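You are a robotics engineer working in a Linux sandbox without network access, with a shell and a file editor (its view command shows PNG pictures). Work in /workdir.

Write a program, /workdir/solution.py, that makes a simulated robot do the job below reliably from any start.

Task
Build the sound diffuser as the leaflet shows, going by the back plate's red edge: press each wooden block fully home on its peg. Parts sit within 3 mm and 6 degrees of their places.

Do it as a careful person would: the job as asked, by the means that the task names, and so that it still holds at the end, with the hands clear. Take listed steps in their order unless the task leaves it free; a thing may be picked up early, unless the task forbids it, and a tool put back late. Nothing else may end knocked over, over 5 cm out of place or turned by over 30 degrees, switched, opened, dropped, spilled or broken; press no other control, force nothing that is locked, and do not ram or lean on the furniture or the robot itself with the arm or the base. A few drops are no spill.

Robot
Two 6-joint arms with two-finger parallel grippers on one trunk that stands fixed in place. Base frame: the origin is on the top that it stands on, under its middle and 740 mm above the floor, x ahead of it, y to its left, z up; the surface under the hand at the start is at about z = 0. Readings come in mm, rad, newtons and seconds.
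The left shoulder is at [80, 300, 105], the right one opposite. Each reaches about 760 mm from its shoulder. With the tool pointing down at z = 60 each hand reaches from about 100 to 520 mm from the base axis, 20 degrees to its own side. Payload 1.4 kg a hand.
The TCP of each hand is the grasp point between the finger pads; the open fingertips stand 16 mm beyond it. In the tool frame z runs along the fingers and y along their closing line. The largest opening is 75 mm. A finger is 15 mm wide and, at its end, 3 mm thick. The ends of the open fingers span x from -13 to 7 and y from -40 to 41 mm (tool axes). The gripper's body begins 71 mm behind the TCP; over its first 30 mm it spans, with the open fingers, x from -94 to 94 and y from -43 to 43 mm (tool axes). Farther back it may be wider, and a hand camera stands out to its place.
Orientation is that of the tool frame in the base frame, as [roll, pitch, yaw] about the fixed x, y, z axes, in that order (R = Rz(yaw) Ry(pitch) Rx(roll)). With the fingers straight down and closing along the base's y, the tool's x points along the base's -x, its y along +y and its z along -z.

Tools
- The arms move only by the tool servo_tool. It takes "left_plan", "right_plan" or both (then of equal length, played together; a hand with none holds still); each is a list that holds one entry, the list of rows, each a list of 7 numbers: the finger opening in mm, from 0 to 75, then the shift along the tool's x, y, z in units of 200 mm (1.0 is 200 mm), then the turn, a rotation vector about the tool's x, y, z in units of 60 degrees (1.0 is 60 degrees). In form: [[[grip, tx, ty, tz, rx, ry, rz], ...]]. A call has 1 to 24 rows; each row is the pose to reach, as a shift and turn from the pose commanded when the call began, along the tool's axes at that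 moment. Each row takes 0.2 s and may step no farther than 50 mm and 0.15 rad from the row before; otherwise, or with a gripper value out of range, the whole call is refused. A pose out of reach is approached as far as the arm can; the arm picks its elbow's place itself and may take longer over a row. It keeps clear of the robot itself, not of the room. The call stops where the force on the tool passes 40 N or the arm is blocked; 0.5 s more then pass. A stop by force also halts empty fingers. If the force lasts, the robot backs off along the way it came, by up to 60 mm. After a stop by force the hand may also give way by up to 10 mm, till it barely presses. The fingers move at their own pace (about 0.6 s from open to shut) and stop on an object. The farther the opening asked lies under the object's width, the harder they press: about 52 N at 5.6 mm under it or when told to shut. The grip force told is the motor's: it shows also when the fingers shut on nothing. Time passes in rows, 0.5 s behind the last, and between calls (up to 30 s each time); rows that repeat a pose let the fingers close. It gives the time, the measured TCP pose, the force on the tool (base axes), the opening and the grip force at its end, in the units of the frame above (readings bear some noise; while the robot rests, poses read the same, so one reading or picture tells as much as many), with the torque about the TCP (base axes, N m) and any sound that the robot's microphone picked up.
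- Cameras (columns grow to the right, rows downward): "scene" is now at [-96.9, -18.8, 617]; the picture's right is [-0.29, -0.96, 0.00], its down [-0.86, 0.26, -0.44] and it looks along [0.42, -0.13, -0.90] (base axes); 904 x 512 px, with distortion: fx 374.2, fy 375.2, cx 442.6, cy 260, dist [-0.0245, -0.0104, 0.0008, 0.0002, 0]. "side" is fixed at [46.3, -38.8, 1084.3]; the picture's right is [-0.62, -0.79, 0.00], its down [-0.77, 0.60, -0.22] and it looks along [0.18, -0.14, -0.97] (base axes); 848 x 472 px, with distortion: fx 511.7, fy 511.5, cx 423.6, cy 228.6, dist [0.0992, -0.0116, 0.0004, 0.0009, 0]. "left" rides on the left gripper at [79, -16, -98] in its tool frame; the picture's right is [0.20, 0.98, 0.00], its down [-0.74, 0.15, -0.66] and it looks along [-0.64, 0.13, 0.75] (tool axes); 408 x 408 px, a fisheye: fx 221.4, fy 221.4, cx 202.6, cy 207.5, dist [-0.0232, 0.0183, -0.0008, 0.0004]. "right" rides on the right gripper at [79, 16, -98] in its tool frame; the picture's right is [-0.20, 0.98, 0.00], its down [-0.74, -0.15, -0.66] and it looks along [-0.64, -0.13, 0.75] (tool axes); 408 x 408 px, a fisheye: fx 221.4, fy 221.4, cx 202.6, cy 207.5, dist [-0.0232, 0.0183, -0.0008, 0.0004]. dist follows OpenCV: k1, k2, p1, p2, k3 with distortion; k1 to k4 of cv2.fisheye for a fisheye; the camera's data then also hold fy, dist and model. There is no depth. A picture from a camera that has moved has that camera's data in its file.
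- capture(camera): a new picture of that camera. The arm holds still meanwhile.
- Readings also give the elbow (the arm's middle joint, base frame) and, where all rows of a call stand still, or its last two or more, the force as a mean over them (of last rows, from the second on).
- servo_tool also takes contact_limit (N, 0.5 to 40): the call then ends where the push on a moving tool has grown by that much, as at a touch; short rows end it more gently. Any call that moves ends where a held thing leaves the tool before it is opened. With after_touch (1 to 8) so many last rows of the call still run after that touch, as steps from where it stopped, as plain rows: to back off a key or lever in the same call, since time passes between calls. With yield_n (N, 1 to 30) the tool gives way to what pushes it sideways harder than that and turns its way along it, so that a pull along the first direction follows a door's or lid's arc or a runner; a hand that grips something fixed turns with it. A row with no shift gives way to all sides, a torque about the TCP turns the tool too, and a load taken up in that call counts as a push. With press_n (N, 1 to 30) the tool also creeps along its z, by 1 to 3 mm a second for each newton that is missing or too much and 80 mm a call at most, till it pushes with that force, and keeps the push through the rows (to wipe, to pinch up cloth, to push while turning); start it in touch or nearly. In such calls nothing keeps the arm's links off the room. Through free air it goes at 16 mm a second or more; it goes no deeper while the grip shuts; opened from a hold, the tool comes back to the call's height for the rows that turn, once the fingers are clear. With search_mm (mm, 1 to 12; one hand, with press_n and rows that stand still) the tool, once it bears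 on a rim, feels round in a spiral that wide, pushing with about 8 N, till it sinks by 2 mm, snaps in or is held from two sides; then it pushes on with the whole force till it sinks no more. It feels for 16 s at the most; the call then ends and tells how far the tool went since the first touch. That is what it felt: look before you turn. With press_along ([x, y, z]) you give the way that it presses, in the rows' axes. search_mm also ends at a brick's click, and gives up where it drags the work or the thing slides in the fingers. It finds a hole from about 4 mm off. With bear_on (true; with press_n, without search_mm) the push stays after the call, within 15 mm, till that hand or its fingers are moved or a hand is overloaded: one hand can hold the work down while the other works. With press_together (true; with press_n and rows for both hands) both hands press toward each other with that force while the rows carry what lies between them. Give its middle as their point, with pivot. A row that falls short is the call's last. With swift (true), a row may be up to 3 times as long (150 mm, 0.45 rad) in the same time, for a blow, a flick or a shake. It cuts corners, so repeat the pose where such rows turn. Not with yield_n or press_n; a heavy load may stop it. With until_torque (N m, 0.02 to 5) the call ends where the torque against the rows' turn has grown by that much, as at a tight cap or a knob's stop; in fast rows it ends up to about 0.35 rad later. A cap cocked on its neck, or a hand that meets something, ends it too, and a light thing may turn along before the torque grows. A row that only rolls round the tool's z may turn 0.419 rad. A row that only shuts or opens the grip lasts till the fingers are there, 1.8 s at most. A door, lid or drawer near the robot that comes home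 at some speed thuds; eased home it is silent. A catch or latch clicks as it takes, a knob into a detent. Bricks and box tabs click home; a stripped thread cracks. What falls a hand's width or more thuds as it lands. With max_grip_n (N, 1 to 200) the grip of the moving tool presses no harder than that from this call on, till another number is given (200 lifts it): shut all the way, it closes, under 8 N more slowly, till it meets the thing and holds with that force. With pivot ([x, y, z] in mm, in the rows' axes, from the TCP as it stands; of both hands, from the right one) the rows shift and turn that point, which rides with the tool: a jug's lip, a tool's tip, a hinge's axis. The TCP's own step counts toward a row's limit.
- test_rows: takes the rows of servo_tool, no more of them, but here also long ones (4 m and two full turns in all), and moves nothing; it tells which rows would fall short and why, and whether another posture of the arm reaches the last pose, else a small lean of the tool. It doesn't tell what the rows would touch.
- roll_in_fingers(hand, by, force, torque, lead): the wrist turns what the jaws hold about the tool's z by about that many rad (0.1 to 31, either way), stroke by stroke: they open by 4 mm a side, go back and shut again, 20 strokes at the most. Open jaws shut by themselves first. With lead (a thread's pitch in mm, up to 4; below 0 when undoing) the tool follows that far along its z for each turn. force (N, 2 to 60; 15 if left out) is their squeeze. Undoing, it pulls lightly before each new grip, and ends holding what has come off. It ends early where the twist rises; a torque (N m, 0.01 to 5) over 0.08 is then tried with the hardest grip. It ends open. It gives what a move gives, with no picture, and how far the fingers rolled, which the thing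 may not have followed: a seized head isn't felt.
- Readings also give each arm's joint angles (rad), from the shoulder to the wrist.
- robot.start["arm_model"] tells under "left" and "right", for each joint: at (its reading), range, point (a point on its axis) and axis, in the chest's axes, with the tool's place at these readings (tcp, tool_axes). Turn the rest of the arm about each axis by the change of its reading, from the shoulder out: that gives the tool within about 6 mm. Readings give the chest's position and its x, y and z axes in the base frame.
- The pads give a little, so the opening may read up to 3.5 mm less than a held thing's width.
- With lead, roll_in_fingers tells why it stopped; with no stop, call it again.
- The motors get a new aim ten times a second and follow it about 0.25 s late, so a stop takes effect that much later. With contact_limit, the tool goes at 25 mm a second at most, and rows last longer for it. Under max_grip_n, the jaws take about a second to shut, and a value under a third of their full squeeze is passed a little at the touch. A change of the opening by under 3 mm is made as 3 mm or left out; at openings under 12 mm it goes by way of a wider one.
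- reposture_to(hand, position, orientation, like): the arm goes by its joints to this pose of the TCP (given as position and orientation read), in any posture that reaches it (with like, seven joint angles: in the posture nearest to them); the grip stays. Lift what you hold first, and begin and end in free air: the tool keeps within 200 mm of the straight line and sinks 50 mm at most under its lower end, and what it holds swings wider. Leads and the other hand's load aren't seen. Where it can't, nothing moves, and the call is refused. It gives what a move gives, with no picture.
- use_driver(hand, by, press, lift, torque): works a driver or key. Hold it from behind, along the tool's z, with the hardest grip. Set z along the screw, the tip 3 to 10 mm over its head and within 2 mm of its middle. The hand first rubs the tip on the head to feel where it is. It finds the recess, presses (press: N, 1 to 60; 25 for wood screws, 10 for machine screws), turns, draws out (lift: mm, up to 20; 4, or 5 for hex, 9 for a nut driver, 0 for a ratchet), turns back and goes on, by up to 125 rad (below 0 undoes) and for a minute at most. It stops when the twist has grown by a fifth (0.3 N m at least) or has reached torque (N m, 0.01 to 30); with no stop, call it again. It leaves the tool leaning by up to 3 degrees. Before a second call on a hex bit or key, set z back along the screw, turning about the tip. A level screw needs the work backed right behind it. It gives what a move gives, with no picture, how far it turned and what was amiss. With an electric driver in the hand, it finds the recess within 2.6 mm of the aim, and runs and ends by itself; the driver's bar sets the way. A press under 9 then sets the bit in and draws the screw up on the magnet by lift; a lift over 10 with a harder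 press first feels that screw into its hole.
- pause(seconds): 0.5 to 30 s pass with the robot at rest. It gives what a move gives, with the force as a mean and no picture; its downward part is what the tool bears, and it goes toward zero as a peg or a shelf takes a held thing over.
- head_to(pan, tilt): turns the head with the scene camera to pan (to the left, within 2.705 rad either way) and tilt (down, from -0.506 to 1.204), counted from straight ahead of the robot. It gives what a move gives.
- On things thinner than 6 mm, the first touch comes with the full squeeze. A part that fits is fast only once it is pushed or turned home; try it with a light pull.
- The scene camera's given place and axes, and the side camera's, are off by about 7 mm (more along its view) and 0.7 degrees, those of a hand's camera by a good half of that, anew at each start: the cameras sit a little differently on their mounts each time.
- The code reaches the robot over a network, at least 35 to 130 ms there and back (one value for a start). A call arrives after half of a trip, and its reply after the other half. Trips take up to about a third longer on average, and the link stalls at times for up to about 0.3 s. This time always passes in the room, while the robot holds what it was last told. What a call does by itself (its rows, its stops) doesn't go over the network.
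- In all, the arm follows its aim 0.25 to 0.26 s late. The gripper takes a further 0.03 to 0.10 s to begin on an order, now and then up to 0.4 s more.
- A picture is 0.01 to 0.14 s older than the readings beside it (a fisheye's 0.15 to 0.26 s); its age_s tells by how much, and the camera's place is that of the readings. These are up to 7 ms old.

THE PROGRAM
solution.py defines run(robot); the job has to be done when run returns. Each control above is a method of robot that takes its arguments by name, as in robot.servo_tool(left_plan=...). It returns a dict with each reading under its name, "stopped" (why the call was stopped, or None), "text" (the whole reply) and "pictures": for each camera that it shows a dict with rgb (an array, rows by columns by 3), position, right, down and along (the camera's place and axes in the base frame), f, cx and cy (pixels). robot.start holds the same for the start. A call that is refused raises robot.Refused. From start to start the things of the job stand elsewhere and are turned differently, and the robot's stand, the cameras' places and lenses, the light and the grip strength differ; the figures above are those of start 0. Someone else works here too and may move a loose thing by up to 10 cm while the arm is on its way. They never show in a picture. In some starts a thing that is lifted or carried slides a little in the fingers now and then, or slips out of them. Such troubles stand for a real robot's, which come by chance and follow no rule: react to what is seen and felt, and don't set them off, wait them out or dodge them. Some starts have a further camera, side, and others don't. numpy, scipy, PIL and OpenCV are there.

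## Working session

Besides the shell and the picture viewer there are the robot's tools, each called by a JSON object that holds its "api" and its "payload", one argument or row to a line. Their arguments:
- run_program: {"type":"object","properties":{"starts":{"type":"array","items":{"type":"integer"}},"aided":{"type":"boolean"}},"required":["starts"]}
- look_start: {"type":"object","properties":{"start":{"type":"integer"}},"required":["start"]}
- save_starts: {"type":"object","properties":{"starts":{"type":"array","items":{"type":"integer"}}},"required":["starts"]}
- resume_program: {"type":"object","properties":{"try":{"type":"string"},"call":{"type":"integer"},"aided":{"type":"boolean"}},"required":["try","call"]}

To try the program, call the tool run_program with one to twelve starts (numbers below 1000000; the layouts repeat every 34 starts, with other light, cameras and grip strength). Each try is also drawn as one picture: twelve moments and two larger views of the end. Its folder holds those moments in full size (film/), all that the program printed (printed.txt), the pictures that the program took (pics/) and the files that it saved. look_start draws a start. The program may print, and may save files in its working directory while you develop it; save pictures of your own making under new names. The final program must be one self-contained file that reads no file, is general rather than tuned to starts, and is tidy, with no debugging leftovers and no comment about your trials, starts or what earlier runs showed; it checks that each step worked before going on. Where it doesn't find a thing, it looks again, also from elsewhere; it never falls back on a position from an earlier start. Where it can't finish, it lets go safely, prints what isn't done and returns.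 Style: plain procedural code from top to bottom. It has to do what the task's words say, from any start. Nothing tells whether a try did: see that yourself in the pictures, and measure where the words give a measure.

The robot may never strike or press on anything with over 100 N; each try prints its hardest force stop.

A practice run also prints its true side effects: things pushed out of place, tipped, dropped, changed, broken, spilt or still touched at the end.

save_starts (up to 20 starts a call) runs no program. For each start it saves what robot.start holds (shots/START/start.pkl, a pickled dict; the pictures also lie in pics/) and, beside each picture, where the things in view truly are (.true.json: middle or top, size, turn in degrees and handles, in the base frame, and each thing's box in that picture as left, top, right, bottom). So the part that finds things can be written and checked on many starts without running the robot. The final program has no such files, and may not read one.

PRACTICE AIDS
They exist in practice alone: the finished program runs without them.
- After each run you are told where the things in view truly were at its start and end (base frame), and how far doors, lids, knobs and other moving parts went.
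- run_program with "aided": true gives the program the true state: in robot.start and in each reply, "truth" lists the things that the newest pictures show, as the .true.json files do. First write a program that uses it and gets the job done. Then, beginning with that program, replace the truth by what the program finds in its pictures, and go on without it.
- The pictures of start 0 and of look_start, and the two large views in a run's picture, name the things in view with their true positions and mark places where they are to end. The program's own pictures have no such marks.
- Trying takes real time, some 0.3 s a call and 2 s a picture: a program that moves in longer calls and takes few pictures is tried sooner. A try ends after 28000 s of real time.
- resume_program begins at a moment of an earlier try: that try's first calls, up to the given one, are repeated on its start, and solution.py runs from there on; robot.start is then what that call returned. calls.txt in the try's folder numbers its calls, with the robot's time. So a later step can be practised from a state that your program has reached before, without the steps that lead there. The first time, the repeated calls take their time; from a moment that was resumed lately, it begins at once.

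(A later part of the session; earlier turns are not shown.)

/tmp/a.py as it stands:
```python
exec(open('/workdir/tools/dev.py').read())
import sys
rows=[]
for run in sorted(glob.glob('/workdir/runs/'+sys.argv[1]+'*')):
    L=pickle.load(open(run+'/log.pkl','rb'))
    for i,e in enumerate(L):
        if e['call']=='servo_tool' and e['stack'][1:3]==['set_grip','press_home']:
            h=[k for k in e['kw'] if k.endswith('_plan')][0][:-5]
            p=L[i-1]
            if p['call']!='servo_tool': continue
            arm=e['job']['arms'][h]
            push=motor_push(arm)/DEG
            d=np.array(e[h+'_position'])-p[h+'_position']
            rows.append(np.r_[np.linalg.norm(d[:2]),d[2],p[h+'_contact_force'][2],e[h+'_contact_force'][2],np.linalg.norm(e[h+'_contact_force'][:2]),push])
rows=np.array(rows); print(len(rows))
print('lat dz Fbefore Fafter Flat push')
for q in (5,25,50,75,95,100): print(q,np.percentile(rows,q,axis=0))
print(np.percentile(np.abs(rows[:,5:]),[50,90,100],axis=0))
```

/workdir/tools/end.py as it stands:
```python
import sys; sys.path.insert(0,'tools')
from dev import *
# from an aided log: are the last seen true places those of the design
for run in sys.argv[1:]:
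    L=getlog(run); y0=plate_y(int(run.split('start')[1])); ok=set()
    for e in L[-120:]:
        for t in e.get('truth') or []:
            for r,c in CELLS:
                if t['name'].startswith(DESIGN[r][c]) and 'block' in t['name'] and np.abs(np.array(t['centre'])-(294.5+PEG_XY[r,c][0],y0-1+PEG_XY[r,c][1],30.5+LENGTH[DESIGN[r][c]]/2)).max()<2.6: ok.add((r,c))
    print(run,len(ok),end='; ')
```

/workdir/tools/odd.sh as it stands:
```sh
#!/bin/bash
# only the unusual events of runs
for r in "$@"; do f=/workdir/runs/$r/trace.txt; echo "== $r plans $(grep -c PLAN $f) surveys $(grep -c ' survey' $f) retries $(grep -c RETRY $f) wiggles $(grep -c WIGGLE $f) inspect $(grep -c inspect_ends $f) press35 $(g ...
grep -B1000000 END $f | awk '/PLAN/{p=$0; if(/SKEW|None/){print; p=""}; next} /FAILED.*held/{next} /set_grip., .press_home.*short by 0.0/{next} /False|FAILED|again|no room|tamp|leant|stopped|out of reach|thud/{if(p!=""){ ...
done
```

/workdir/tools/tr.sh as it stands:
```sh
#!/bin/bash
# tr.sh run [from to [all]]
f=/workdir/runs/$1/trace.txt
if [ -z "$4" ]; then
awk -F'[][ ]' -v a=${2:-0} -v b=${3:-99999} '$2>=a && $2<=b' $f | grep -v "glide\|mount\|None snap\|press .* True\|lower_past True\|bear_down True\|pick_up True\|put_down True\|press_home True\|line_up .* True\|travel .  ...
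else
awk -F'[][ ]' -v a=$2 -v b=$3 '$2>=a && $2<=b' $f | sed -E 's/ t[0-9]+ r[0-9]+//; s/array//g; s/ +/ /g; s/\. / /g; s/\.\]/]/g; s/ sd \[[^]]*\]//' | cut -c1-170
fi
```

{"api": "run_program", "payload": {
  "starts": [35,36,37,39,40,41,42,43,45,49],
  "aided": true
}}

```text
start 35: the program ran to its end; ended at 1148 s after 834 calls; force stops 0; side effects: none; picture: runs/020_start35/film.png
truly, at the start (base frame, mm): orange diffuser block middle [369.0, -395.0, 37.0], turned -99.0 degrees; brown diffuser block middle [282.0, 48.0, 33.0], turned 177.0 degrees; beige diffuser block middle [269.0, -329.0, 25.0], turned -88.0 degrees; teal diffuser block middle [180.0, 10.0, 33.0], turned 113.0 degrees; teal diffuser block middle [258.0, 131.0, 33.0], turned -27.0 degrees; beige diffuser block middle [197.0, -327.0, 25.0], turned -92.0 degrees; brown diffuser block middle [232.0, -423.0, 33.0], turned 147.0 degrees; orange diffuser block middle [179.0, 76.0, 37.0], turned 150.0 degrees; brown diffuser block middle [330.0, -486.0, 33.0], turned 2.0 degrees; orange diffuser block middle [193.0, -487.0, 37.0], turned -89.0 degrees; beige diffuser block middle [372.0, 19.0, 25.0], turned 62.0 degrees; beige diffuser block middle [425.0, -325.0, 25.0], turned 93.0 degrees; teal diffuser block middle [417.0, 142.0, 33.0], turned 58.0 degrees; brown diffuser block middle [195.0, 169.0, 62.0], turned -88.0 degrees; teal diffuser block middle [146.0, -407.0, 29.0], turned 180.0 degrees; diffuser leaflet middle [577.0, -228.0, 133.0], turned -91.0 degrees
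truly, at the end (base frame, mm): orange diffuser block middle [317.0, -183.0, 55.0], turned 0.0 degrees; brown diffuser block middle [362.0, -183.0, 80.0], turned -90.0 degrees; beige diffuser block middle [317.0, -228.0, 43.0], turned 0.0 degrees; teal diffuser block middle [272.0, -93.0, 68.0], turned 0.0 degrees; teal diffuser block middle [362.0, -228.0, 68.0], turned 90.0 degrees; beige diffuser block middle [227.0, -183.0, 43.0], turned -90.0 degrees; brown diffuser block middle [272.0, -183.0, 80.0], turned 90.0 degrees; orange diffuser block middle [227.0, -93.0, 55.0], turned -179.0 degrees; brown diffuser block middle [227.0, -138.0, 80.0], turned 90.0 degrees; orange diffuser block middle [272.0, -228.0, 55.0], turned 0.0 degrees; beige diffuser block middle [272.0, -138.0, 43.0], turned 90.0 degrees; beige diffuser block middle [362.0, -93.0, 43.0], turned 90.0 degrees; teal diffuser block middle [362.0, -138.0, 68.0], turned 180.0 degrees; brown diffuser block middle [317.0, -93.0, 80.0], turned 90.0 degrees; teal diffuser block middle [227.0, -228.0, 68.0], turned -90.0 degrees; orange t-shirt middle [306.0, -685.0, 36.0], its own corners (two of the hem, then the upper outer ends) [[310.0, -764.0, 5.0], [302.0, -692.0, 5.0], [404.0, -636.0, 5.0], [229.0, -740.0, 5.0]], the middle of its top edge [329.0, -601.0, 9.0], 20% lying open

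start 36: the program ran to its end; ended at 875 s after 701 calls; force stops 0; side effects: none; picture: runs/020_start36/film.png
truly, at the start (base frame, mm): orange diffuser block middle [403.0, -447.0, 37.0], turned 132.0 degrees; brown diffuser block middle [292.0, 18.0, 33.0], turned -159.0 degrees; beige diffuser block middle [269.0, -329.0, 25.0], turned -88.0 degrees; teal diffuser block middle [197.0, 7.0, 50.0], turned -86.0 degrees; teal diffuser block middle [239.0, 95.0, 33.0], turned 161.0 degrees; beige diffuser block middle [197.0, -327.0, 25.0], turned -92.0 degrees; brown diffuser block middle [270.0, -425.0, 33.0], turned -17.0 degrees; orange diffuser block middle [105.0, 97.0, 21.0], turned -87.0 degrees; brown diffuser block middle [271.0, -489.0, 62.0], turned -89.0 degrees; orange diffuser block middle [177.0, -475.0, 37.0], turned 64.0 degrees; beige diffuser block middle [407.0, 20.0, 25.0], turned -14.0 degrees; beige diffuser block middle [350.0, -317.0, 25.0], turned -161.0 degrees; teal diffuser block middle [328.0, 148.0, 33.0], turned 107.0 degrees; brown diffuser block middle [195.0, 169.0, 62.0], turned -88.0 degrees; teal diffuser block middle [193.0, -409.0, 50.0], turned -91.0 degrees; orange t-shirt middle [306.0, -685.0, 36.0], its own corners (two of the hem, then the upper outer ends) [[310.0, -764.0, 5.0], [302.0, -692.0, 5.0], [404.0, -636.0, 5.0], [229.0, -740.0, 5.0]], the middle of its top edge [329.0, -601.0, 9.0], 20% lying open
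truly, at the end (base frame, mm): orange diffuser block middle [317.0, -183.0, 55.0], turned -89.0 degrees; brown diffuser block middle [272.0, -183.0, 80.0], turned 90.0 degrees; beige diffuser block middle [317.0, -228.0, 43.0], turned 1.0 degrees; teal diffuser block middle [362.0, -137.0, 68.0], turned -180.0 degrees; teal diffuser block middle [227.0, -228.0, 68.0], turned 91.0 degrees; beige diffuser block middle [227.0, -183.0, 43.0], turned 1.0 degrees; brown diffuser block middle [227.0, -138.0, 80.0], turned 91.0 degrees; orange diffuser block middle [227.0, -93.0, 55.0], turned -179.0 degrees; brown diffuser block middle [317.0, -93.0, 80.0], turned -90.0 degrees; orange diffuser block middle [272.0, -228.0, 55.0], turned -179.0 degrees; beige diffuser block middle [272.0, -138.0, 43.0], turned -90.0 degrees; beige diffuser block middle [362.0, -92.0, 43.0], turned -179.0 degrees; teal diffuser block middle [272.0, -93.0, 68.0], turned -179.0 degrees; brown diffuser block middle [362.0, -182.0, 80.0], turned -179.0 degrees; teal diffuser block middle [362.0, -227.0, 68.0], turned 0.0 degrees; orange t-shirt middle [306.0, -685.0, 36.0], its own corners (two of the hem, then the upper outer ends) [[310.0, -764.0, 5.0], [302.0, -692.0, 5.0], [404.0, -636.0, 5.0], [229.0, -740.0, 5.0]], the middle of its top edge [329.0, -601.0, 9.0], 20% lying open

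start 37: the program ran to its end; ended at 1085 s after 845 calls; force stops 0; side effects: none; picture: runs/020_start37/film.png
truly, at the start (base frame, mm): orange diffuser block middle [374.0, -426.0, 37.0], turned 28.0 degrees; brown diffuser block middle [265.0, -8.0, 33.0], turned 94.0 degrees; beige diffuser block middle [269.0, -329.0, 25.0], turned -88.0 degrees; teal diffuser block middle [197.0, 7.0, 50.0], turned -86.0 degrees; teal diffuser block middle [271.0, 88.0, 50.0], turned -92.0 degrees; beige diffuser block middle [150.0, -272.0, 21.0], turned 101.0 degrees; brown diffuser block middle [259.0, -404.0, 33.0], turned -104.0 degrees; orange diffuser block middle [195.0, 89.0, 37.0], turned -89.0 degrees; brown diffuser block middle [287.0, -482.0, 33.0], turned -4.0 degrees; orange diffuser block middle [193.0, -487.0, 37.0], turned -89.0 degrees; beige diffuser block middle [404.0, -9.0, 25.0], turned -2.0 degrees; beige diffuser block middle [390.0, -314.0, 25.0], turned -8.0 degrees; teal diffuser block middle [404.0, 56.0, 33.0], turned -106.0 degrees; brown diffuser block middle [188.0, 150.0, 33.0], turned -175.0 degrees; teal diffuser block middle [193.0, -409.0, 50.0], turned -91.0 degrees; diffuser leaflet middle [553.0, -226.0, 133.0], turned -88.0 degrees
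truly, at the end (base frame, mm): orange diffuser block middle [318.0, -183.0, 55.0], turned 90.0 degrees; brown diffuser block middle [363.0, -183.0, 80.0], turned 0.0 degrees; beige diffuser block middle [363.0, -93.0, 43.0], turned 1.0 degrees; teal diffuser block middle [363.0, -138.0, 68.0], turned -180.0 degrees; teal diffuser block middle [363.0, -228.0, 68.0], turned 180.0 degrees; beige diffuser block middle [228.0, -183.0, 43.0], turned -179.0 degrees; brown diffuser block middle [273.0, -183.0, 80.0], turned -90.0 degrees; orange diffuser block middle [228.0, -93.0, 55.0], turned -89.0 degrees; brown diffuser block middle [228.0, -138.0, 80.0], turned 90.0 degrees; orange diffuser block middle [273.0, -228.0, 55.0], turned -89.0 degrees; beige diffuser block middle [273.0, -138.0, 43.0], turned -89.0 degrees; beige diffuser block middle [318.0, -228.0, 43.0], turned -89.0 degrees; teal diffuser block middle [228.0, -228.0, 68.0], turned 1.0 degrees; brown diffuser block middle [318.0, -93.0, 80.0], turned 0.0 degrees; teal diffuser block middle [273.0, -93.0, 68.0], turned 0.0 degrees; orange t-shirt middle [306.0, -685.0, 36.0], its own corners (two of the hem, then the upper outer ends) [[310.0, -764.0, 5.0], [302.0, -692.0, 5.0], [404.0, -636.0, 5.0], [229.0, -740.0, 5.0]], the middle of its top edge [329.0, -601.0, 9.0], 20% lying open

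start 39: the program ran to its end; ended at 781 s after 618 calls; force stops 0; side effects: none; picture: runs/020_start39/film.png
truly, at the start (base frame, mm): orange diffuser block middle [396.0, -442.0, 37.0], turned 14.0 degrees; brown diffuser block middle [269.0, 8.0, 62.0], turned -87.0 degrees; beige diffuser block middle [269.0, -329.0, 25.0], turned -88.0 degrees; teal diffuser block middle [197.0, 7.0, 50.0], turned -86.0 degrees; teal diffuser block middle [279.0, 139.0, 33.0], turned 163.0 degrees; beige diffuser block middle [167.0, -303.0, 25.0], turned 72.0 degrees; brown diffuser block middle [270.0, -407.0, 62.0], turned -94.0 degrees; orange diffuser block middle [194.0, 74.0, 37.0], turned 1.0 degrees; brown diffuser block middle [278.0, -469.0, 33.0], turned -179.0 degrees; orange diffuser block middle [193.0, -487.0, 37.0], turned -89.0 degrees; beige diffuser block middle [345.0, 9.0, 25.0], turned -91.0 degrees; beige diffuser block middle [421.0, -328.0, 25.0], turned -54.0 degrees; teal diffuser block middle [418.0, 85.0, 33.0], turned -56.0 degrees; brown diffuser block middle [195.0, 169.0, 62.0], turned -88.0 degrees; teal diffuser block middle [193.0, -409.0, 50.0], turned -91.0 degrees; orange t-shirt middle [306.0, -685.0, 36.0], its own corners (two of the hem, then the upper outer ends) [[310.0, -764.0, 5.0], [302.0, -692.0, 5.0], [404.0, -636.0, 5.0], [229.0, -740.0, 5.0]], the middle of its top edge [329.0, -601.0, 9.0], 20% lying open
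truly, at the end (base frame, mm): orange diffuser block middle [273.0, -228.0, 55.0], turned 90.0 degrees; brown diffuser block middle [363.0, -182.0, 80.0], turned -180.0 degrees; beige diffuser block middle [318.0, -228.0, 43.0], turned 90.0 degrees; teal diffuser block middle [363.0, -137.0, 68.0], turned -90.0 degrees; teal diffuser block middle [228.0, -228.0, 68.0], turned 90.0 degrees; beige diffuser block middle [228.0, -183.0, 43.0], turned 1.0 degrees; brown diffuser block middle [318.0, -93.0, 80.0], turned -90.0 degrees; orange diffuser block middle [318.0, -183.0, 55.0], turned 1.0 degrees; brown diffuser block middle [228.0, -138.0, 80.0], turned -90.0 degrees; orange diffuser block middle [228.0, -93.0, 55.0], turned 0.0 degrees; beige diffuser block middle [273.0, -138.0, 43.0], turned 1.0 degrees; beige diffuser block middle [363.0, -92.0, 43.0], turned -90.0 degrees; teal diffuser block middle [273.0, -93.0, 68.0], turned 0.0 degrees; brown diffuser block middle [273.0, -183.0, 80.0], turned 180.0 degrees; teal diffuser block middle [363.0, -227.0, 68.0], turned -91.0 degrees; orange t-shirt middle [306.0, -685.0, 36.0], its own corners (two of the hem, then the upper outer ends) [[310.0, -764.0, 5.0], [302.0, -692.0, 5.0], [404.0, -636.0, 5.0], [229.0, -740.0, 5.0]], the middle of its top edge [329.0, -601.0, 9.0], 20% lying open

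start 40: the program ran to its end; ended at 894 s after 688 calls; force stops 0; side effects: none; picture: runs/020_start40/film.png
truly, at the start (base frame, mm): orange diffuser block middle [404.0, -450.0, 37.0], turned -7.0 degrees; brown diffuser block middle [264.0, 18.0, 33.0], turned 149.0 degrees; beige diffuser block middle [263.0, -312.0, 25.0], turned 57.0 degrees; teal diffuser block middle [199.0, -8.0, 33.0], turned -36.0 degrees; teal diffuser block middle [271.0, 88.0, 50.0], turned -92.0 degrees; beige diffuser block middle [197.0, -327.0, 25.0], turned -92.0 degrees; brown diffuser block middle [328.0, -392.0, 33.0], turned -45.0 degrees; orange diffuser block middle [199.0, 65.0, 37.0], turned -90.0 degrees; brown diffuser block middle [271.0, -489.0, 62.0], turned -89.0 degrees; orange diffuser block middle [193.0, -487.0, 37.0], turned -89.0 degrees; beige diffuser block middle [425.0, 23.0, 25.0], turned -109.0 degrees; beige diffuser block middle [426.0, -347.0, 25.0], turned -86.0 degrees; teal diffuser block middle [345.0, 112.0, 33.0], turned -40.0 degrees; brown diffuser block middle [195.0, 169.0, 62.0], turned -88.0 degrees; teal diffuser block middle [179.0, -401.0, 33.0], turned 177.0 degrees; diffuser back plate middle [306.0, -160.0, 27.0], turned -90.0 degrees
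truly, at the end (base frame, mm): orange diffuser block middle [317.0, -183.0, 55.0], turned 91.0 degrees; brown diffuser block middle [272.0, -183.0, 80.0], turned 1.0 degrees; beige diffuser block middle [317.0, -228.0, 43.0], turned 90.0 degrees; teal diffuser block middle [227.0, -228.0, 68.0], turned 0.0 degrees; teal diffuser block middle [361.0, -138.0, 68.0], turned 180.0 degrees; beige diffuser block middle [227.0, -183.0, 43.0], turned -90.0 degrees; brown diffuser block middle [226.0, -138.0, 80.0], turned 91.0 degrees; orange diffuser block middle [226.0, -93.0, 55.0], turned 180.0 degrees; brown diffuser block middle [362.0, -183.0, 80.0], turned -89.0 degrees; orange diffuser block middle [272.0, -228.0, 55.0], turned -89.0 degrees; beige diffuser block middle [271.0, -138.0, 43.0], turned -180.0 degrees; beige diffuser block middle [361.0, -93.0, 43.0], turned -90.0 degrees; teal diffuser block middle [362.0, -228.0, 68.0], turned -180.0 degrees; brown diffuser block middle [316.0, -93.0, 80.0], turned -180.0 degrees; teal diffuser block middle [271.0, -93.0, 68.0], turned -180.0 degrees; orange t-shirt middle [306.0, -685.0, 36.0], its own corners (two of the hem, then the upper outer ends) [[310.0, -764.0, 5.0], [302.0, -692.0, 5.0], [404.0, -636.0, 5.0], [229.0, -740.0, 5.0]], the middle of its top edge [329.0, -601.0, 9.0], 20% lying open

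start 41: the program ran to its end; ended at 1124 s after 807 calls; force stops 0; side effects: none; picture: runs/020_start41/film.png
truly, at the start (base frame, mm): orange diffuser block middle [345.0, -409.0, 37.0], turned -93.0 degrees; brown diffuser block middle [289.0, -14.0, 33.0], turned -34.0 degrees; beige diffuser block middle [269.0, -329.0, 25.0], turned -88.0 degrees; teal diffuser block middle [145.0, -2.0, 30.0], turned -180.0 degrees; teal diffuser block middle [314.0, 138.0, 33.0], turned 162.0 degrees; beige diffuser block middle [173.0, -312.0, 25.0], turned 65.0 degrees; brown diffuser block middle [270.0, -407.0, 62.0], turned -94.0 degrees; orange diffuser block middle [195.0, 89.0, 37.0], turned -89.0 degrees; brown diffuser block middle [325.0, -481.0, 33.0], turned 95.0 degrees; orange diffuser block middle [241.0, -484.0, 37.0], turned 136.0 degrees; beige diffuser block middle [404.0, -23.0, 25.0], turned 8.0 degrees; beige diffuser block middle [370.0, -323.0, 25.0], turned 94.0 degrees; teal diffuser block middle [395.0, 150.0, 33.0], turned 136.0 degrees; brown diffuser block middle [195.0, 169.0, 62.0], turned -88.0 degrees; teal diffuser block middle [162.0, -381.0, 33.0], turned -144.0 degrees; orange t-shirt middle [306.0, -685.0, 36.0], its own corners (two of the hem, then the upper outer ends) [[310.0, -764.0, 5.0], [302.0, -692.0, 5.0], [404.0, -636.0, 5.0], [229.0, -740.0, 5.0]], the middle of its top edge [329.0, -601.0, 9.0], 20% lying open
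truly, at the end (base frame, mm): orange diffuser block middle [228.0, -93.0, 55.0], turned 1.0 degrees; brown diffuser block middle [228.0, -138.0, 80.0], turned 90.0 degrees; beige diffuser block middle [273.0, -138.0, 43.0], turned 1.0 degrees; teal diffuser block middle [228.0, -228.0, 68.0], turned 91.0 degrees; teal diffuser block middle [363.0, -228.0, 68.0], turned 0.0 degrees; beige diffuser block middle [228.0, -183.0, 43.0], turned 90.0 degrees; brown diffuser block middle [363.0, -183.0, 80.0], turned -90.0 degrees; orange diffuser block middle [318.0, -183.0, 55.0], turned -90.0 degrees; brown diffuser block middle [273.0, -183.0, 80.0], turned 90.0 degrees; orange diffuser block middle [273.0, -228.0, 55.0], turned -90.0 degrees; beige diffuser block middle [318.0, -228.0, 43.0], turned -90.0 degrees; beige diffuser block middle [363.0, -93.0, 43.0], turned 90.0 degrees; teal diffuser block middle [363.0, -138.0, 68.0], turned -180.0 degrees; brown diffuser block middle [318.0, -93.0, 80.0], turned -180.0 degrees; teal diffuser block middle [273.0, -93.0, 68.0], turned 1.0 degrees; orange t-shirt middle [306.0, -685.0, 36.0], its own corners (two of the hem, then the upper outer ends) [[310.0, -764.0, 5.0], [302.0, -692.0, 5.0], [404.0, -636.0, 5.0], [229.0, -740.0, 5.0]], the middle of its top edge [329.0, -601.0, 9.0], 20% lying open

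start 42: the program ran to its end; ended at 816 s after 648 calls; force stops 0; side effects: none; picture: runs/020_start42/film.png
truly, at the start (base frame, mm): orange diffuser block middle [409.0, -446.0, 37.0], turned -35.0 degrees; brown diffuser block middle [280.0, 11.0, 33.0], turned 67.0 degrees; beige diffuser block middle [269.0, -329.0, 25.0], turned -88.0 degrees; teal diffuser block middle [148.0, -27.0, 31.0], turned -180.0 degrees; teal diffuser block middle [271.0, 88.0, 50.0], turned -92.0 degrees; beige diffuser block middle [162.0, -298.0, 25.0], turned -8.0 degrees; brown diffuser block middle [270.0, -407.0, 62.0], turned -94.0 degrees; orange diffuser block middle [195.0, 89.0, 37.0], turned -89.0 degrees; brown diffuser block middle [313.0, -485.0, 33.0], turned 142.0 degrees; orange diffuser block middle [193.0, -487.0, 37.0], turned -89.0 degrees; beige diffuser block middle [345.0, 9.0, 25.0], turned -91.0 degrees; beige diffuser block middle [364.0, -334.0, 25.0], turned -105.0 degrees; teal diffuser block middle [430.0, 52.0, 33.0], turned 14.0 degrees; brown diffuser block middle [195.0, 169.0, 62.0], turned -88.0 degrees; teal diffuser block middle [193.0, -409.0, 50.0], turned -91.0 degrees; orange t-shirt middle [306.0, -685.0, 36.0], its own corners (two of the hem, then the upper outer ends) [[310.0, -764.0, 5.0], [302.0, -692.0, 5.0], [404.0, -636.0, 5.0], [229.0, -740.0, 5.0]], the middle of its top edge [329.0, -601.0, 9.0], 20% lying open
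truly, at the end (base frame, mm): orange diffuser block middle [317.0, -183.0, 55.0], turned 90.0 degrees; brown diffuser block middle [272.0, -183.0, 80.0], turned 0.0 degrees; beige diffuser block middle [272.0, -138.0, 43.0], turned 0.0 degrees; teal diffuser block middle [227.0, -228.0, 68.0], turned -1.0 degrees; teal diffuser block middle [362.0, -138.0, 68.0], turned 180.0 degrees; beige diffuser block middle [227.0, -183.0, 43.0], turned 90.0 degrees; brown diffuser block middle [362.0, -183.0, 80.0], turned -90.0 degrees; orange diffuser block middle [228.0, -93.0, 55.0], turned -90.0 degrees; brown diffuser block middle [227.0, -138.0, 80.0], turned 90.0 degrees; orange diffuser block middle [272.0, -228.0, 55.0], turned 0.0 degrees; beige diffuser block middle [317.0, -228.0, 43.0], turned -90.0 degrees; beige diffuser block middle [363.0, -93.0, 43.0], turned -90.0 degrees; teal diffuser block middle [273.0, -93.0, 68.0], turned 0.0 degrees; brown diffuser block middle [318.0, -93.0, 80.0], turned -180.0 degrees; teal diffuser block middle [362.0, -228.0, 68.0], turned -91.0 degrees; orange t-shirt middle [306.0, -685.0, 36.0], its own corners (two of the hem, then the upper outer ends) [[310.0, -764.0, 5.0], [302.0, -692.0, 5.0], [404.0, -636.0, 5.0], [229.0, -740.0, 5.0]], the middle of its top edge [329.0, -601.0, 9.0], 20% lying open

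start 43: the program ran to its end; ended at 952 s after 721 calls; force stops 0; side effects: none; picture: runs/020_start43/film.png
truly, at the start (base frame, mm): orange diffuser block middle [361.0, -390.0, 37.0], turned 81.0 degrees; brown diffuser block middle [269.0, 8.0, 62.0], turned -87.0 degrees; beige diffuser block middle [269.0, -329.0, 25.0], turned -88.0 degrees; teal diffuser block middle [151.0, 21.0, 31.0], turned 180.0 degrees; teal diffuser block middle [271.0, 88.0, 50.0], turned -92.0 degrees; beige diffuser block middle [197.0, -327.0, 25.0], turned -92.0 degrees; brown diffuser block middle [270.0, -407.0, 62.0], turned -94.0 degrees; orange diffuser block middle [195.0, 89.0, 37.0], turned -89.0 degrees; brown diffuser block middle [271.0, -489.0, 62.0], turned -89.0 degrees; orange diffuser block middle [193.0, -487.0, 37.0], turned -89.0 degrees; beige diffuser block middle [373.0, 20.0, 25.0], turned 26.0 degrees; beige diffuser block middle [345.0, -329.0, 25.0], turned -91.0 degrees; teal diffuser block middle [342.0, 134.0, 33.0], turned 125.0 degrees; brown diffuser block middle [137.0, 177.0, 29.0], turned 180.0 degrees; teal diffuser block middle [193.0, -409.0, 50.0], turned -91.0 degrees; diffuser leaflet middle [561.0, -220.0, 133.0], turned -85.0 degrees
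truly, at the end (base frame, mm): orange diffuser block middle [317.0, -183.0, 55.0], turned -180.0 degrees; brown diffuser block middle [362.0, -183.0, 80.0], turned 180.0 degrees; beige diffuser block middle [272.0, -138.0, 43.0], turned -90.0 degrees; teal diffuser block middle [227.0, -229.0, 68.0], turned 0.0 degrees; teal diffuser block middle [362.0, -138.0, 68.0], turned 180.0 degrees; beige diffuser block middle [227.0, -184.0, 43.0], turned 0.0 degrees; brown diffuser block middle [272.0, -183.0, 80.0], turned -89.0 degrees; orange diffuser block middle [272.0, -228.0, 55.0], turned -89.0 degrees; brown diffuser block middle [317.0, -93.0, 80.0], turned 0.0 degrees; orange diffuser block middle [227.0, -94.0, 55.0], turned 0.0 degrees; beige diffuser block middle [317.0, -228.0, 43.0], turned -89.0 degrees; beige diffuser block middle [362.0, -93.0, 43.0], turned -180.0 degrees; teal diffuser block middle [272.0, -93.0, 68.0], turned 0.0 degrees; brown diffuser block middle [227.0, -139.0, 80.0], turned 90.0 degrees; teal diffuser block middle [362.0, -228.0, 68.0], turned -90.0 degrees; orange t-shirt middle [306.0, -685.0, 36.0], its own corners (two of the hem, then the upper outer ends) [[310.0, -764.0, 5.0], [302.0, -692.0, 5.0], [404.0, -636.0, 5.0], [229.0, -740.0, 5.0]], the middle of its top edge [329.0, -601.0, 9.0], 20% lying open

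start 45: the program ran to its end; ended at 1071 s after 814 calls; force stops 0; side effects: none; picture: runs/020_start45/film.png
truly, at the start (base frame, mm): orange diffuser block middle [370.0, -307.0, 37.0], turned 132.0 degrees; brown diffuser block middle [269.0, 108.0, 62.0], turned -87.0 degrees; beige diffuser block middle [269.0, -229.0, 25.0], turned -88.0 degrees; teal diffuser block middle [171.0, 74.0, 33.0], turned -180.0 degrees; teal diffuser block middle [240.0, 197.0, 33.0], turned -12.0 degrees; beige diffuser block middle [154.0, -240.0, 23.0], turned 49.0 degrees; brown diffuser block middle [256.0, -298.0, 33.0], turned 150.0 degrees; orange diffuser block middle [161.0, 171.0, 37.0], turned 179.0 degrees; brown diffuser block middle [262.0, -380.0, 33.0], turned -62.0 degrees; orange diffuser block middle [193.0, -387.0, 37.0], turned -89.0 degrees; beige diffuser block middle [428.0, 88.0, 25.0], turned 163.0 degrees; beige diffuser block middle [345.0, -208.0, 25.0], turned 178.0 degrees; teal diffuser block middle [385.0, 172.0, 33.0], turned 169.0 degrees; brown diffuser block middle [178.0, 257.0, 33.0], turned 109.0 degrees; teal diffuser block middle [150.0, -320.0, 31.0], turned -180.0 degrees; diffuser back plate middle [306.0, -60.0, 27.0], turned -90.0 degrees
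truly, at the end (base frame, mm): orange diffuser block middle [318.0, -83.0, 55.0], turned 180.0 degrees; brown diffuser block middle [363.0, -83.0, 80.0], turned 0.0 degrees; beige diffuser block middle [273.0, -38.0, 43.0], turned -89.0 degrees; teal diffuser block middle [273.0, 7.0, 68.0], turned 90.0 degrees; teal diffuser block middle [363.0, -128.0, 68.0], turned 180.0 degrees; beige diffuser block middle [228.0, -83.0, 43.0], turned -180.0 degrees; brown diffuser block middle [318.0, 7.0, 80.0], turned 180.0 degrees; orange diffuser block middle [228.0, 7.0, 55.0], turned 180.0 degrees; brown diffuser block middle [228.0, -38.0, 80.0], turned 90.0 degrees; orange diffuser block middle [273.0, -128.0, 55.0], turned 1.0 degrees; beige diffuser block middle [363.0, 7.0, 43.0], turned -91.0 degrees; beige diffuser block middle [318.0, -128.0, 43.0], turned 90.0 degrees; teal diffuser block middle [363.0, -38.0, 68.0], turned 0.0 degrees; brown diffuser block middle [273.0, -83.0, 80.0], turned -90.0 degrees; teal diffuser block middle [228.0, -128.0, 68.0], turned -180.0 degrees; orange t-shirt middle [306.0, -585.0, 36.0], its own corners (two of the hem, then the upper outer ends) [[310.0, -664.0, 5.0], [302.0, -592.0, 5.0], [404.0, -536.0, 5.0], [229.0, -640.0, 5.0]], the middle of its top edge [329.0, -501.0, 9.0], 20% lying open

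start 49: the simulator could not run this start; take another
```

```bash
cd /workdir && R=$(ls runs | grep ^020) && python3 tools/end.py $R; tools/odd.sh $R | cut -c1-200; OMP_NUM_THREADS=1 python3 /tmp/a.py 020; cat runs/020_*/printed.txt
```

```text
020_start35 15; 020_start36 15; 020_start37 15; 020_start39 15; 020_start40 15; 020_start41 15; 020_start42 15; 020_start43 15; 020_start45 15; == 020_start35 plans 32 surveys 3 retries 0 wiggles 3 inspect 2 press35 0 [834 t1148 r1530
[349] PLAN (2, 0) teal [186 14 33] z [ 0.2 1 -0 ] sock 5.8 left cost 1.6 lean 40 -> (([257., 140., 50]), ([0., 0., 1])) lean 50
[361] pick_up False
[379] PLAN (2, 0) teal [183 19 34] z [ 0.2 1 -0 ] sock 2.2 left cost 2.0 lean 30 -> (([337., 120., 50]), ([0., 0., 1])) lean 60
[389] again brown False [204 193 33] [-0.3 -1 0 ] -> [204 193 33] [-0.3 -1 0 ] rating 1.38 sup 0.27
[389] pick_up False
[572] PLAN (0, 2) brown [ 398 -313 62] z [0 0 1] sock 8.4 right cost 0.7 lean 30 -> (0, 2) lean 30
[578] again brown True [ 398 -313 62] [0 0 1] -> [ 395 -317 62] [-0 0 1] rating 0.91 sup 0.90
[671] PLAN (2, 2) brown [ 241 -413 33] z [-0.8 0.6 -0 ] sock 4.0 right cost 2.4 lean 50 -> (([ 347., -310., 62]), ([0., 0., 1])) lean 40
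[673] ! servo_tool ['follow', 'travel', 'come_over', 'pick_up'] None None : row 12 (row 12: the arm would meet the robot's body; short by 4.0 mm and 0.035 rad)
== 020_start36 plans 24 surveys 1 retries 1 wiggles 2 inspect 1 press35 1 [701 t875 r1233
[563] PLAN (2, 2) brown [ 401 -471 62] z [0 0 1] sock 9.9 right cost 0.3 lean 30 -> (2, 2) lean 30
[603] bear_down False
[614] ! servo_tool ['press_with', 'bear_down', 'tamp', 'press_home'] None snap
[619] tamp True
== 020_start37 plans 31 surveys 5 retries 4 wiggles 2 inspect 3 press35 0 [845 t1085 r1457
[89] PLAN (3, 2) beige [ 159 -283 21] z [-0.4 -0 0.9] sock 4.0 right cost 5.8 SKEW [ 0 0 10 -24] lean 6 -> (([ 359., -352., 24]), ([0., 0., 1])) lean 20
[101] no room
[101] put_down False
[336] PLAN (2, 0) teal [ 202 -421 50] z [0 0 1] sock 4.9 right cost 0.3 lean 20 -> (2, 0) lean 20
[341] again teal True [ 202 -421 50] [0 0 1] -> [ 205 -481 49] [-0 -0 1] rating 1.00 sup 0.92
[342] PLAN (2, 0) teal [ 205 -481 49] z [-0 -0 1] sock 1.2 right cost 0.3 lean 20 -> (2, 0) lean 20
[351] ! servo_tool ['follow', 'glide', 'rise', 'go_up'] stopped in row 4 (right hand): the held thing left the tool; the commanded pose is now the measured one None
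[352] glide False off [-1.7 3.4 -2.8 0.7 0.5 -0 ] push [0 0 0 0 0 0] F [ 0 0 -1]
[352] pick_up False
[422] PLAN (3, 3) teal [365 9 50] z [0 0 1] sock 7.6 right cost 0.2 lean 20 -> (3, 3) lean 20
[433] ! servo_tool ['follow', 'glide', 'rise', 'go_up'] stopped in row 3 (right hand): the held thing left the tool; the commanded pose is now the measured one None
[434] glide False off [-3.4 -3.1 0.4 -0.6 0.9 0.1] push [0 0 0 0 0 0] F [-0 -0 -0]
[434] pick_up False
[590] PLAN (1, 0) brown [197 138 34] z [-1 -0.1 0 ] sock 2.7 left cost 1.7 lean 40 -> (([209., 48., 62]), ([0., 0., 1])) lean 50
[611] ! servo_tool ['set_grip', 'put_down', 'carry_out', 'fill_cell'] None None left hand out of reach, approached as far as the arm can: row 1 (row 1: the arm can't
[664] PLAN (2, 2) brown [ 373 -381 33] z [-0.9 -0.5 0 ] sock 7.4 right cost 1.5 lean 40 -> (([ 399., -332., 62]), ([0., 0., 1])) lean 50
[673] ! servo_tool ['follow', 'glide', 'rise', 'go_up'] stopped in row 2 (right hand): the held thing left the tool; the commanded pose is now the measured one None
[674] glide False off [-3.2 3.8 3.8 0.2 0.2 0.4] push [0 0 0 0 0 0] F [-1 -1 -2]
[674] pick_up False
== 020_start39 plans 22 surveys 1 retries 1 wiggles 3 inspect 1 press35 0 [618 t781 r1142
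[546] PLAN (3, 1) brown [ 291 -478 32] z [-1 -0 -0] sock 7.2 right cost 1.9 lean 40 -> (([ 273., -458., 62]), ([0., 0., 1])) lean 50
[551] again brown True [ 291 -478 32] [-1 -0 -0] -> [ 230 -485 33] [1 0 0] rating 0.69 sup 0.91
== 020_start40 plans 26 surveys 1 retries 0 wiggles 4 inspect 2 press35 0 [688 t894 r1217
[241] PLAN (0, 3) teal [353 127 33] z [ 0.8 -0.6 0 ] sock 2.4 left cost 2.4 lean 0 -> (([337., 134., 33]), ([ 0.5, -0.9, 0 ])) lean 0
[247] again teal True [353 127 33] [ 0.8 -0.6 0 ] -> [285 165 34] [-0.8 0.6 0 ] rating 1.01 sup 0.94
[326] PLAN (2, 0) teal [339 134 33] z [ 0.5 -0.9 0 ] sock 6.1 right cost 1.5 lean 40 -> (([ 267., -406., 50]), ([0., 0., 1])) lean 50
[345] ! servo_tool ['set_grip', 'put_down', 'carry_out', 'fill_cell'] None None the right forearm leant on something, up to 5 N
[346] ! servo_tool ['follow', 'glide', 'rise', 'go_up'] None None the right forearm leant on something, up to 5 N
== 020_start41 plans 32 surveys 2 retries 0 wiggles 3 inspect 3 press35 1 [807 t1124 r1507
[254] PLAN (0, 1) teal [152 -7 29] z [ 0.4 -0.9 0.1] sock 2.0 right cost 1.7 lean 27 -> (([ 397., -426., 50]), ([0., 0., 1])) lean 60
[261] again teal False [152 -7 29] [ 0.4 -0.9 0.1] -> [152 -7 29] [ 0.4 -0.9 0.1] rating 1.86 sup 0.01
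[261] pick_up False
[385] PLAN (0, 3) teal [320 100 33] z [0 1 0] sock 9.4 left cost 1.5 lean 50 -> (([327., 44., 50]), ([0., 0., 1])) lean 40
[390] again teal True [320 100 33] [0 1 0] -> [327 104 34] [ 0 1 -0] rating 0.86 sup 0.92
== 020_start42 plans 21 surveys 1 retries 3 wiggles 4 inspect 1 press35 0 [648 t816 r1176
== 020_start43 plans 21 surveys 3 retries 6 wiggles 3 inspect 1 press35 0 [721 t952 r1374
[356] PLAN (3, 3) teal [157 15 31] z [-0.4 0.9 -0.1] sock 3.7 left cost 2.3 lean 41 -> (([267., 124., 50]), ([0., 0., 1])) lean 60
[368] no room
[368] put_down False
[379] put_down False
[385] no room
[385] put_down False
[410] PLAN (3, 3) teal [306 161 49] z [-0 0 1] sock 1.0 right cost 1.5 lean 30 -> (3, 3) lean 30
[448] press 30 False F [1 1 3]
[450] bear_down False
[461] ! servo_tool ['press_with', 'bear_down', 'tamp', 'press_home'] None snap
[466] tamp True
[564] PLAN (2, 2) brown [ 278 -413 61] z [-0 0 1] sock 6.3 right cost 0.3 lean 30 -> (2, 2) lean 30
[575] ! servo_tool ['follow', 'travel', 'come_over', 'press_home'] stopped in row 1 (right hand): the held thing left the tool; the commanded pose is now the measure
[576] travel r False [ 258 -186 248] off [ 14 -223.9 -94.3 1.8 7.2 -4.4]
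[576] press_home False
== 020_start45 plans 31 surveys 2 retries 0 wiggles 2 inspect 1 press35 0 [814 t1071 r1410
[69] PLAN (2, 1) beige [ 280 -226 25] z [0 0 1] sock 4.6 right cost 0.6 lean 9 -> (2, 1) lean 10
[74] again teal False [ 140 -312 21] [ 1 0.3 -0.1] -> [ 139 -313 21] [ 1 0.3 -0.1] rating 0.54 sup 0.36
[74] pick_up False
[118] PLAN (3, 2) beige [ 164 -236 22] z [-0.4 -0 0.9] sock 6.2 right cost 4.4 SKEW [ 0 0 0 -24] lean 17 -> (([ 271., -218., 24]), ([0., 0., 1])) lean 20
[460] PLAN (3, 3) teal [ 160 -319 31] z [ 0.3 -0.9 0.1] sock 2.1 right cost 6.8 SKEW [ 0 -10 0 0] lean 30 -> (([211., 152., 50]), ([0., 0., 1])) lean 60
[462] PLAN (3, 3) teal [ 160 -319 31] z [ 0.3 -0.9 0.1] sock 2.1 right cost 7.0 SKEW [ 0 0 10 8] lean 20 -> (([ 401., -358., 33]), ([0., 1., 0])) lean 0
135
lat dz Fbefore Fafter Flat push
5 [ 0.   -0.1  -1.13 -1.13  0.29 -0.07 -0.06 -0.09 -0.1  -0.14 -0.12]
25 [ 0.    0.   -0.3  -0.4   0.57 -0.02 -0.01 -0.03 -0.03 -0.08 -0.05]
50 [ 0.1   0.    0.4   0.1   1.    0.02  0.03  0.02  0.   -0.02 -0.01]
75 [0.14 0.   1.   0.5  1.43 0.06 0.07 0.06 0.06 0.05 0.05]
95 [0.46 0.1  2.03 1.2  2.46 0.13 0.14 0.13 0.13 0.23 0.11]
100 [1.57 0.4  3.   1.7  4.34 0.24 0.36 0.19 0.25 0.34 0.13]
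[[0.04 0.05 0.04 0.05 0.07 0.05]
 [0.1  0.12 0.11 0.12 0.17 0.11]
 [0.24 0.36 0.19 0.25 0.34 0.18]]
```

```bash
cd /workdir && tools/tr.sh 020_start40 336 350 all | cut -c1-200; cat tools/near.py; cat src/25_room.py
```

```text
[337] glide True off [ 1 -1.5 -2.1 -0.4 0.4 0 ] push [-0.2 -1.9 -0.3 1.2 0.4 0.8] F [ 1 -0 -3]
[338] mount [-0.3] [ 0.9 -3.5 1.8 -0.2 -0 -0.2]
[338] pick_up True
[340] travel r True [ 267 -399 144] off [-6.1 1.4 -3.3 1.2 0.3 -0.6]
[342] look r miss [-2.9 -1.4 -4.8 0.9 -0.7 -0.7] sup 0.93/1 held [-22.2 0.2 27.3] 0.80
[343] glide True off [-0.5 -0.9 -2.8 0.2 0.1 -0.6] push [-0.5 0.3 0.7 -0.4 -1.6 -0.7] F [-1 0 2]
[344] look r miss [ 0.3 -0.2 0.5 0.1 0.1 0.1] sup 0.90/1 held [-22.2 0.2 27.4] 0.76
[345] glide True off [ 0.8 0.8 1.7 -0.5 0.2 0.4] push [-0.1 0.5 1 -1.2 -1.1 -1 ] F [-1 0 4]
[345] ! servo_tool ['set_grip', 'put_down', 'carry_out', 'fill_cell'] None None the right forearm leant on something, up to 5 N
[346] ! servo_tool ['follow', 'glide', 'rise', 'go_up'] None None the right forearm leant on something, up to 5 N
[347] glide True off [ 0.5 -0.8 1.5 -0.2 0.6 0 ] push [ 0.1 -1.3 -0.5 1.2 -0.8 -0.5] F [-0 -1 -3]
[347] put_down True
[347] PLAN (2, 0) teal [ 268 -406 50] z [0 0 1] sock 12.1 right cost 0.3 lean 20 -> (2, 0) lean 20
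import sys; sys.path.insert(0,'tools')
from dev import *
np.set_printoptions(precision=0)
L=getlog(sys.argv[1]); h=sys.argv[2]
for i in map(int,sys.argv[3:]):
    e=L[i]; job=L[i+1]['job']; arm=job['arms'][h]; q=true_joints(arm); T=true_tool(arm)
    print(i,e['stack'][1:4],'q',q/DEG,'tcp',T[:3,3],'z',T[:3,2]*10,'y',T[:3,1]*10,'own',own_room(arm,q[None],arm['width']),'F',arm['force'],[l for l in e['text'].split('\n') if 'leant' in l or 'reach' in l])
    balls=hand_balls(h,arm['width'],arm['held']); hand,limbs,_,_=arm_points(h,q[None],balls); m=base_shift(arm)[:3,3]; idle=other_arm(job,arm)
    for b in obstacles(job)+arm_boxes(idle,true_joints(idle)):
        a=(box_distance(hand[0]+m,b)-balls[:,3]); l=box_distance(limbs[0]+m,b)-42
        if min(a.min(),l.min())<18: print('   ',b['kind'],b['pose'][:3,3],a.min().round(1),balls[a.argmin()],l.min().round())
    known=job['blocks']+built_boxes(job)
    print('    unknown',[(t['name'][:6],t['centre']) for t in e.get('truth') or [] if 'block' in t['name'] and min(np.linalg.norm(b['pose'][:3,3]-t['centre']) for b in known)>6])
# ---------------------------------------------------------------- keeping clear of things

# Balls that fill the gripper, as x, y, z and radius in the tool frame; a finger's y counts from its pad.
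FINGER_BALLS = np.array([(x, r - 0.5, z, r) for z, r, xs in (
    (14, 2.0, (-9, -2, 5)), (5, 3.5, (-11, -3, 4)), (-6, 4.5, (-17, -7, 3)), (-20, 7.0, (-23, -11, 1)),
    (-37, 10.0, (-31, -17, -2)), (-56, 13.0, (-39, -22, -5)), (-74, 14.0, (-44, -24, -5))) for x in xs])
BODY_BALLS = np.array([(x, y, -83, 19) for x in (-78, -55, -32, -8) for y in (-27, 0, 27)]
                      + [(x, y, -58, 9) for x in (-87, -66, -45) for y in (-36, -12, 12, 36)]
                      + [(-44, 0, -112, 34), (-44, 0, -140, 34), (-44, 0, -166, 38)])
CAMERA_BALLS = np.array([(79, 16, -98, 22), (52, 16, -104, 15), (24, 16, -104, 15)])
# The coarser shapes by which the robot keeps clear of itself: fingers, gripper and camera; trunk, feet and mast.
GUARD_BALLS = (np.array([(-1, 13, 17, 0), (-12, 4, -23, 13), (-8, 15, -50, 13)]),
               np.array([(x, side * y, z, r) for side in (1, -1) for x, y, z, r in (
                   (-77, 44, -60, 15), (-77, 25, -85, 9), (-16, 41, -67, 20), (-41, 1, -118, 25), (-45, 1, -168, 28))]),
               np.array([(80, 18, -111, 10)]))
GUARD_BOXES = [make_box("robot", shift((-6, 0, 0)), (47, 45, 91))] + [
    make_box("robot", shift(base + 5 * EX), (39, 109, 60)) for base in ARM_BASE.values()]
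MAST = np.array([(8.0, 0, 121), (-204.0, 0, 595)])


def hand_balls(hand, width, held, shapes=(FINGER_BALLS, BODY_BALLS, CAMERA_BALLS)):
    finger = shapes[0] + (0, width / 2, 0, 0)
    camera = shapes[2] * (1, 1 if hand == "right" else -1, 1, 1)
    load = [] if held is None else [block_balls(held)]
    return np.vstack([finger, finger * (1, -1, 1, 1), shapes[1], camera] + load)


def segment_distance(points, start, end):
    way, reach = (end - start)[..., None, :], points - start[..., None, :]
    part = np.clip((reach * way).sum(-1) / (way * way).sum(-1), 0, 1)
    return np.linalg.norm(reach - part[..., None] * way, axis=-1)


def block_balls(block):
    reach = block["half"] - 5
    levels = np.linspace(-reach[2], reach[2], int(reach[2] / 15) + 2)
    points = [(x, y, z) for x in (-reach[0], reach[0]) for y in (-reach[1], reach[1]) for z in levels]
    return np.c_[apply(block["pose"], np.array(points)), np.full(len(points), 7.0)]


def ball_room(points, radii, boxes):
    """Least distance from the boxes and the table, for each row of balls."""
    room = (points[..., 2] - radii).min(-1)
    middle = points.mean(-2)
    size = (np.linalg.norm(points - middle[:, None], axis=-1) + radii).max(-1)
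    lowest = room.copy()
    for box in boxes:
        top = box["pose"][2, 3] + np.abs(box["pose"][2, :3]) @ box["half"]
        near = np.nonzero((lowest < top + 30) & (box_distance(middle, box) < size + 30))[0]
        room[near] = np.minimum(room[near], (box_distance(points[near], box) - radii).min(-1))
    return room


def arm_points(hand, joints, balls):
    """For rows of joint angles, the hand's balls, points along the limbs, and shoulder and elbow."""
    tool, (shoulder, elbow, pitch, wrist, motor) = arm_chain(hand, joints)
    limbs = ([shoulder + (elbow - shoulder) * t for t in (0.4, 0.7, 1)]
             + [elbow + (pitch - elbow) * t for t in (0.25, 0.5, 0.75, 1)] + [(pitch + wrist) / 2, motor])
    return apply_each(tool, balls[:, :3]), np.stack(limbs, 1), shoulder, elbow


def arm_room(arm, joints, width, boxes, held=None):
    """For rows of joint angles, the arm's least distance from the boxes and the table."""
    balls, moved = hand_balls(arm["hand"], width, held), base_shift(arm)[:3, 3]
    hand, limbs, _, _ = arm_points(arm["hand"], joints, balls)
    return np.minimum(ball_room(hand + moved, balls[:, 3], boxes), ball_room(limbs + moved, 42.0, boxes))


def own_room(arm, joints, width, held=None):
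    """For rows of joint angles, about how far the arm is from where the robot stops it short of itself."""
    balls = hand_balls(arm["hand"], width, held, GUARD_BALLS)
    hand, limbs, shoulder, elbow = arm_points(arm["hand"], joints - arm["errors"][:6], balls)
    rods = [(shoulder, elbow, 51), (*MAST, 20)] + [(base, base + 130 * EZ, 44) for base in ARM_BASE.values()]
    gaps = [segment_distance(hand, start, end) - girth for start, end, girth in rods]
    gaps = np.min(gaps + [box_distance(hand, box) for box in GUARD_BOXES], 0) - balls[:, 3]
    return np.minimum(gaps.min(1), (segment_distance(limbs, *MAST) - np.r_[np.full(7, 72), 82, 90]).min(1))


def reach_room(arm, joints):
    """How far the joints are from their stops, and from a stretched elbow or a folded wrist."""
    read = joints - arm["errors"][:6]
    return np.min([joint_room(read), read[..., 2] - FOREARM_BEND - 0.3, 1.4 - np.abs(read[..., 4])], 0)


def arm_boxes(arm, joints):
    """Boxes round an arm: its foot, three for the hand, then its limbs."""
    tool, (shoulder, elbow, pitch, wrist, motor) = arm_chain(arm["hand"], joints)
    across = np.cross(elbow - shoulder, pitch - elbow)
    across /= np.linalg.norm(across)
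    boxes = [span_box("robot", shift(ARM_BASE[arm["hand"]]), (-42, -42, 0), (42, 42, 130)),
             span_box("robot", tool, (-96, -55, -200), (10, 55, -50)),
             span_box("robot", tool, (-50, -55, -50), (8, 55, 16)),
             span_box("robot", tool, (10, -35, -120), (100, 35, -78))]
    for start, end, pieces in ((shoulder, elbow, 3), (elbow, pitch, 3), (pitch, wrist, 1), (wrist, motor, 1)):
        way = (end - start) / np.linalg.norm(end - start)
        axes, half = np.c_[np.cross(across, way), across, way], np.linalg.norm(end - start) / pieces / 2 + 25
        for i in range(pieces):
            boxes.append(make_box("robot", frame(axes, start + (end - start) * (i + 0.5) / pieces), (42, 46, half)))
    return [dict(box, pose=base_shift(arm) @ box["pose"]) for box in boxes]


def fittings(plate):
    """The cleats that hold the back plate, and its hangers."""
    cleats = [span_box("brown", plate, np.r_[np.minimum(a, b), BOARD_TOP], np.r_[np.maximum(a, b), 22])
              for sign in ((1, 1), (1, -1), (-1, 1), (-1, -1))
              for a, b in np.array([((100, 70), (111, 111)), ((70, 100), (111, 111))]) * sign]
    return cleats + [span_box("beige", plate, (100, y - 12, BOARD_TOP), (123, y + 12, 24)) for y in (-61, 61)]


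def board_box(plate):
    return span_box("board", plate, (-BOARD_HALF[0], -BOARD_HALF[1], 0), BOARD_HALF + (BOARD_TOP,))


def fixtures(job):
    """All that stands on the table but for the loose blocks, with the zone past the board's right end."""
    plate = job["plate"]
    return [board_box(plate), span_box("plate", plate, (-111, -111, 0), (123, 111, 24)),
            span_box("zone", plate, (-180, -700, 0), (200, -BOARD_HALF[1] - 22, 125)), job["leaflet"]
            ] + built_boxes(job)


def obstacles(job, left_out=None):
    """What the arms have to keep clear of; until the blocks are found, that is all they might fill."""
    if not job["surveyed"]:
        return fixtures(job) + [span_box("zone", job["plate"], (-160, -400, 0), (160, 400, 115))]
    return fixtures(job) + [b for b in job["blocks"] if b is not left_out]


def built_boxes(job):
    """The back plate with its free pegs and the blocks that are home."""
    return (plate_boxes(job["plate"], [cell for cell in CELLS if cell not in job["done"]])
            + [make_block(DESIGN[r][c], seat_pose(job, (r, c))) for r, c in job["done"]])


def seat_pose(job, cell):
    return job["plate"] @ shift(np.r_[PEG_XY[cell], PLATE_TOP + LENGTH[DESIGN[cell[0]][cell[1]]] / 2])


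def leaflet_box(x, y, yaw):
    """The leaflet, from the middle of its lower edge."""
    face = frame(rot(yaw * EZ) @ rot(LEAFLET_LEAN * EY), (x, y, 0))
    return span_box("leaflet", face, (-5, -LEAFLET_SIZE[0] / 2, 0), (100, LEAFLET_SIZE[0] / 2, LEAFLET_SIZE[1]))
```

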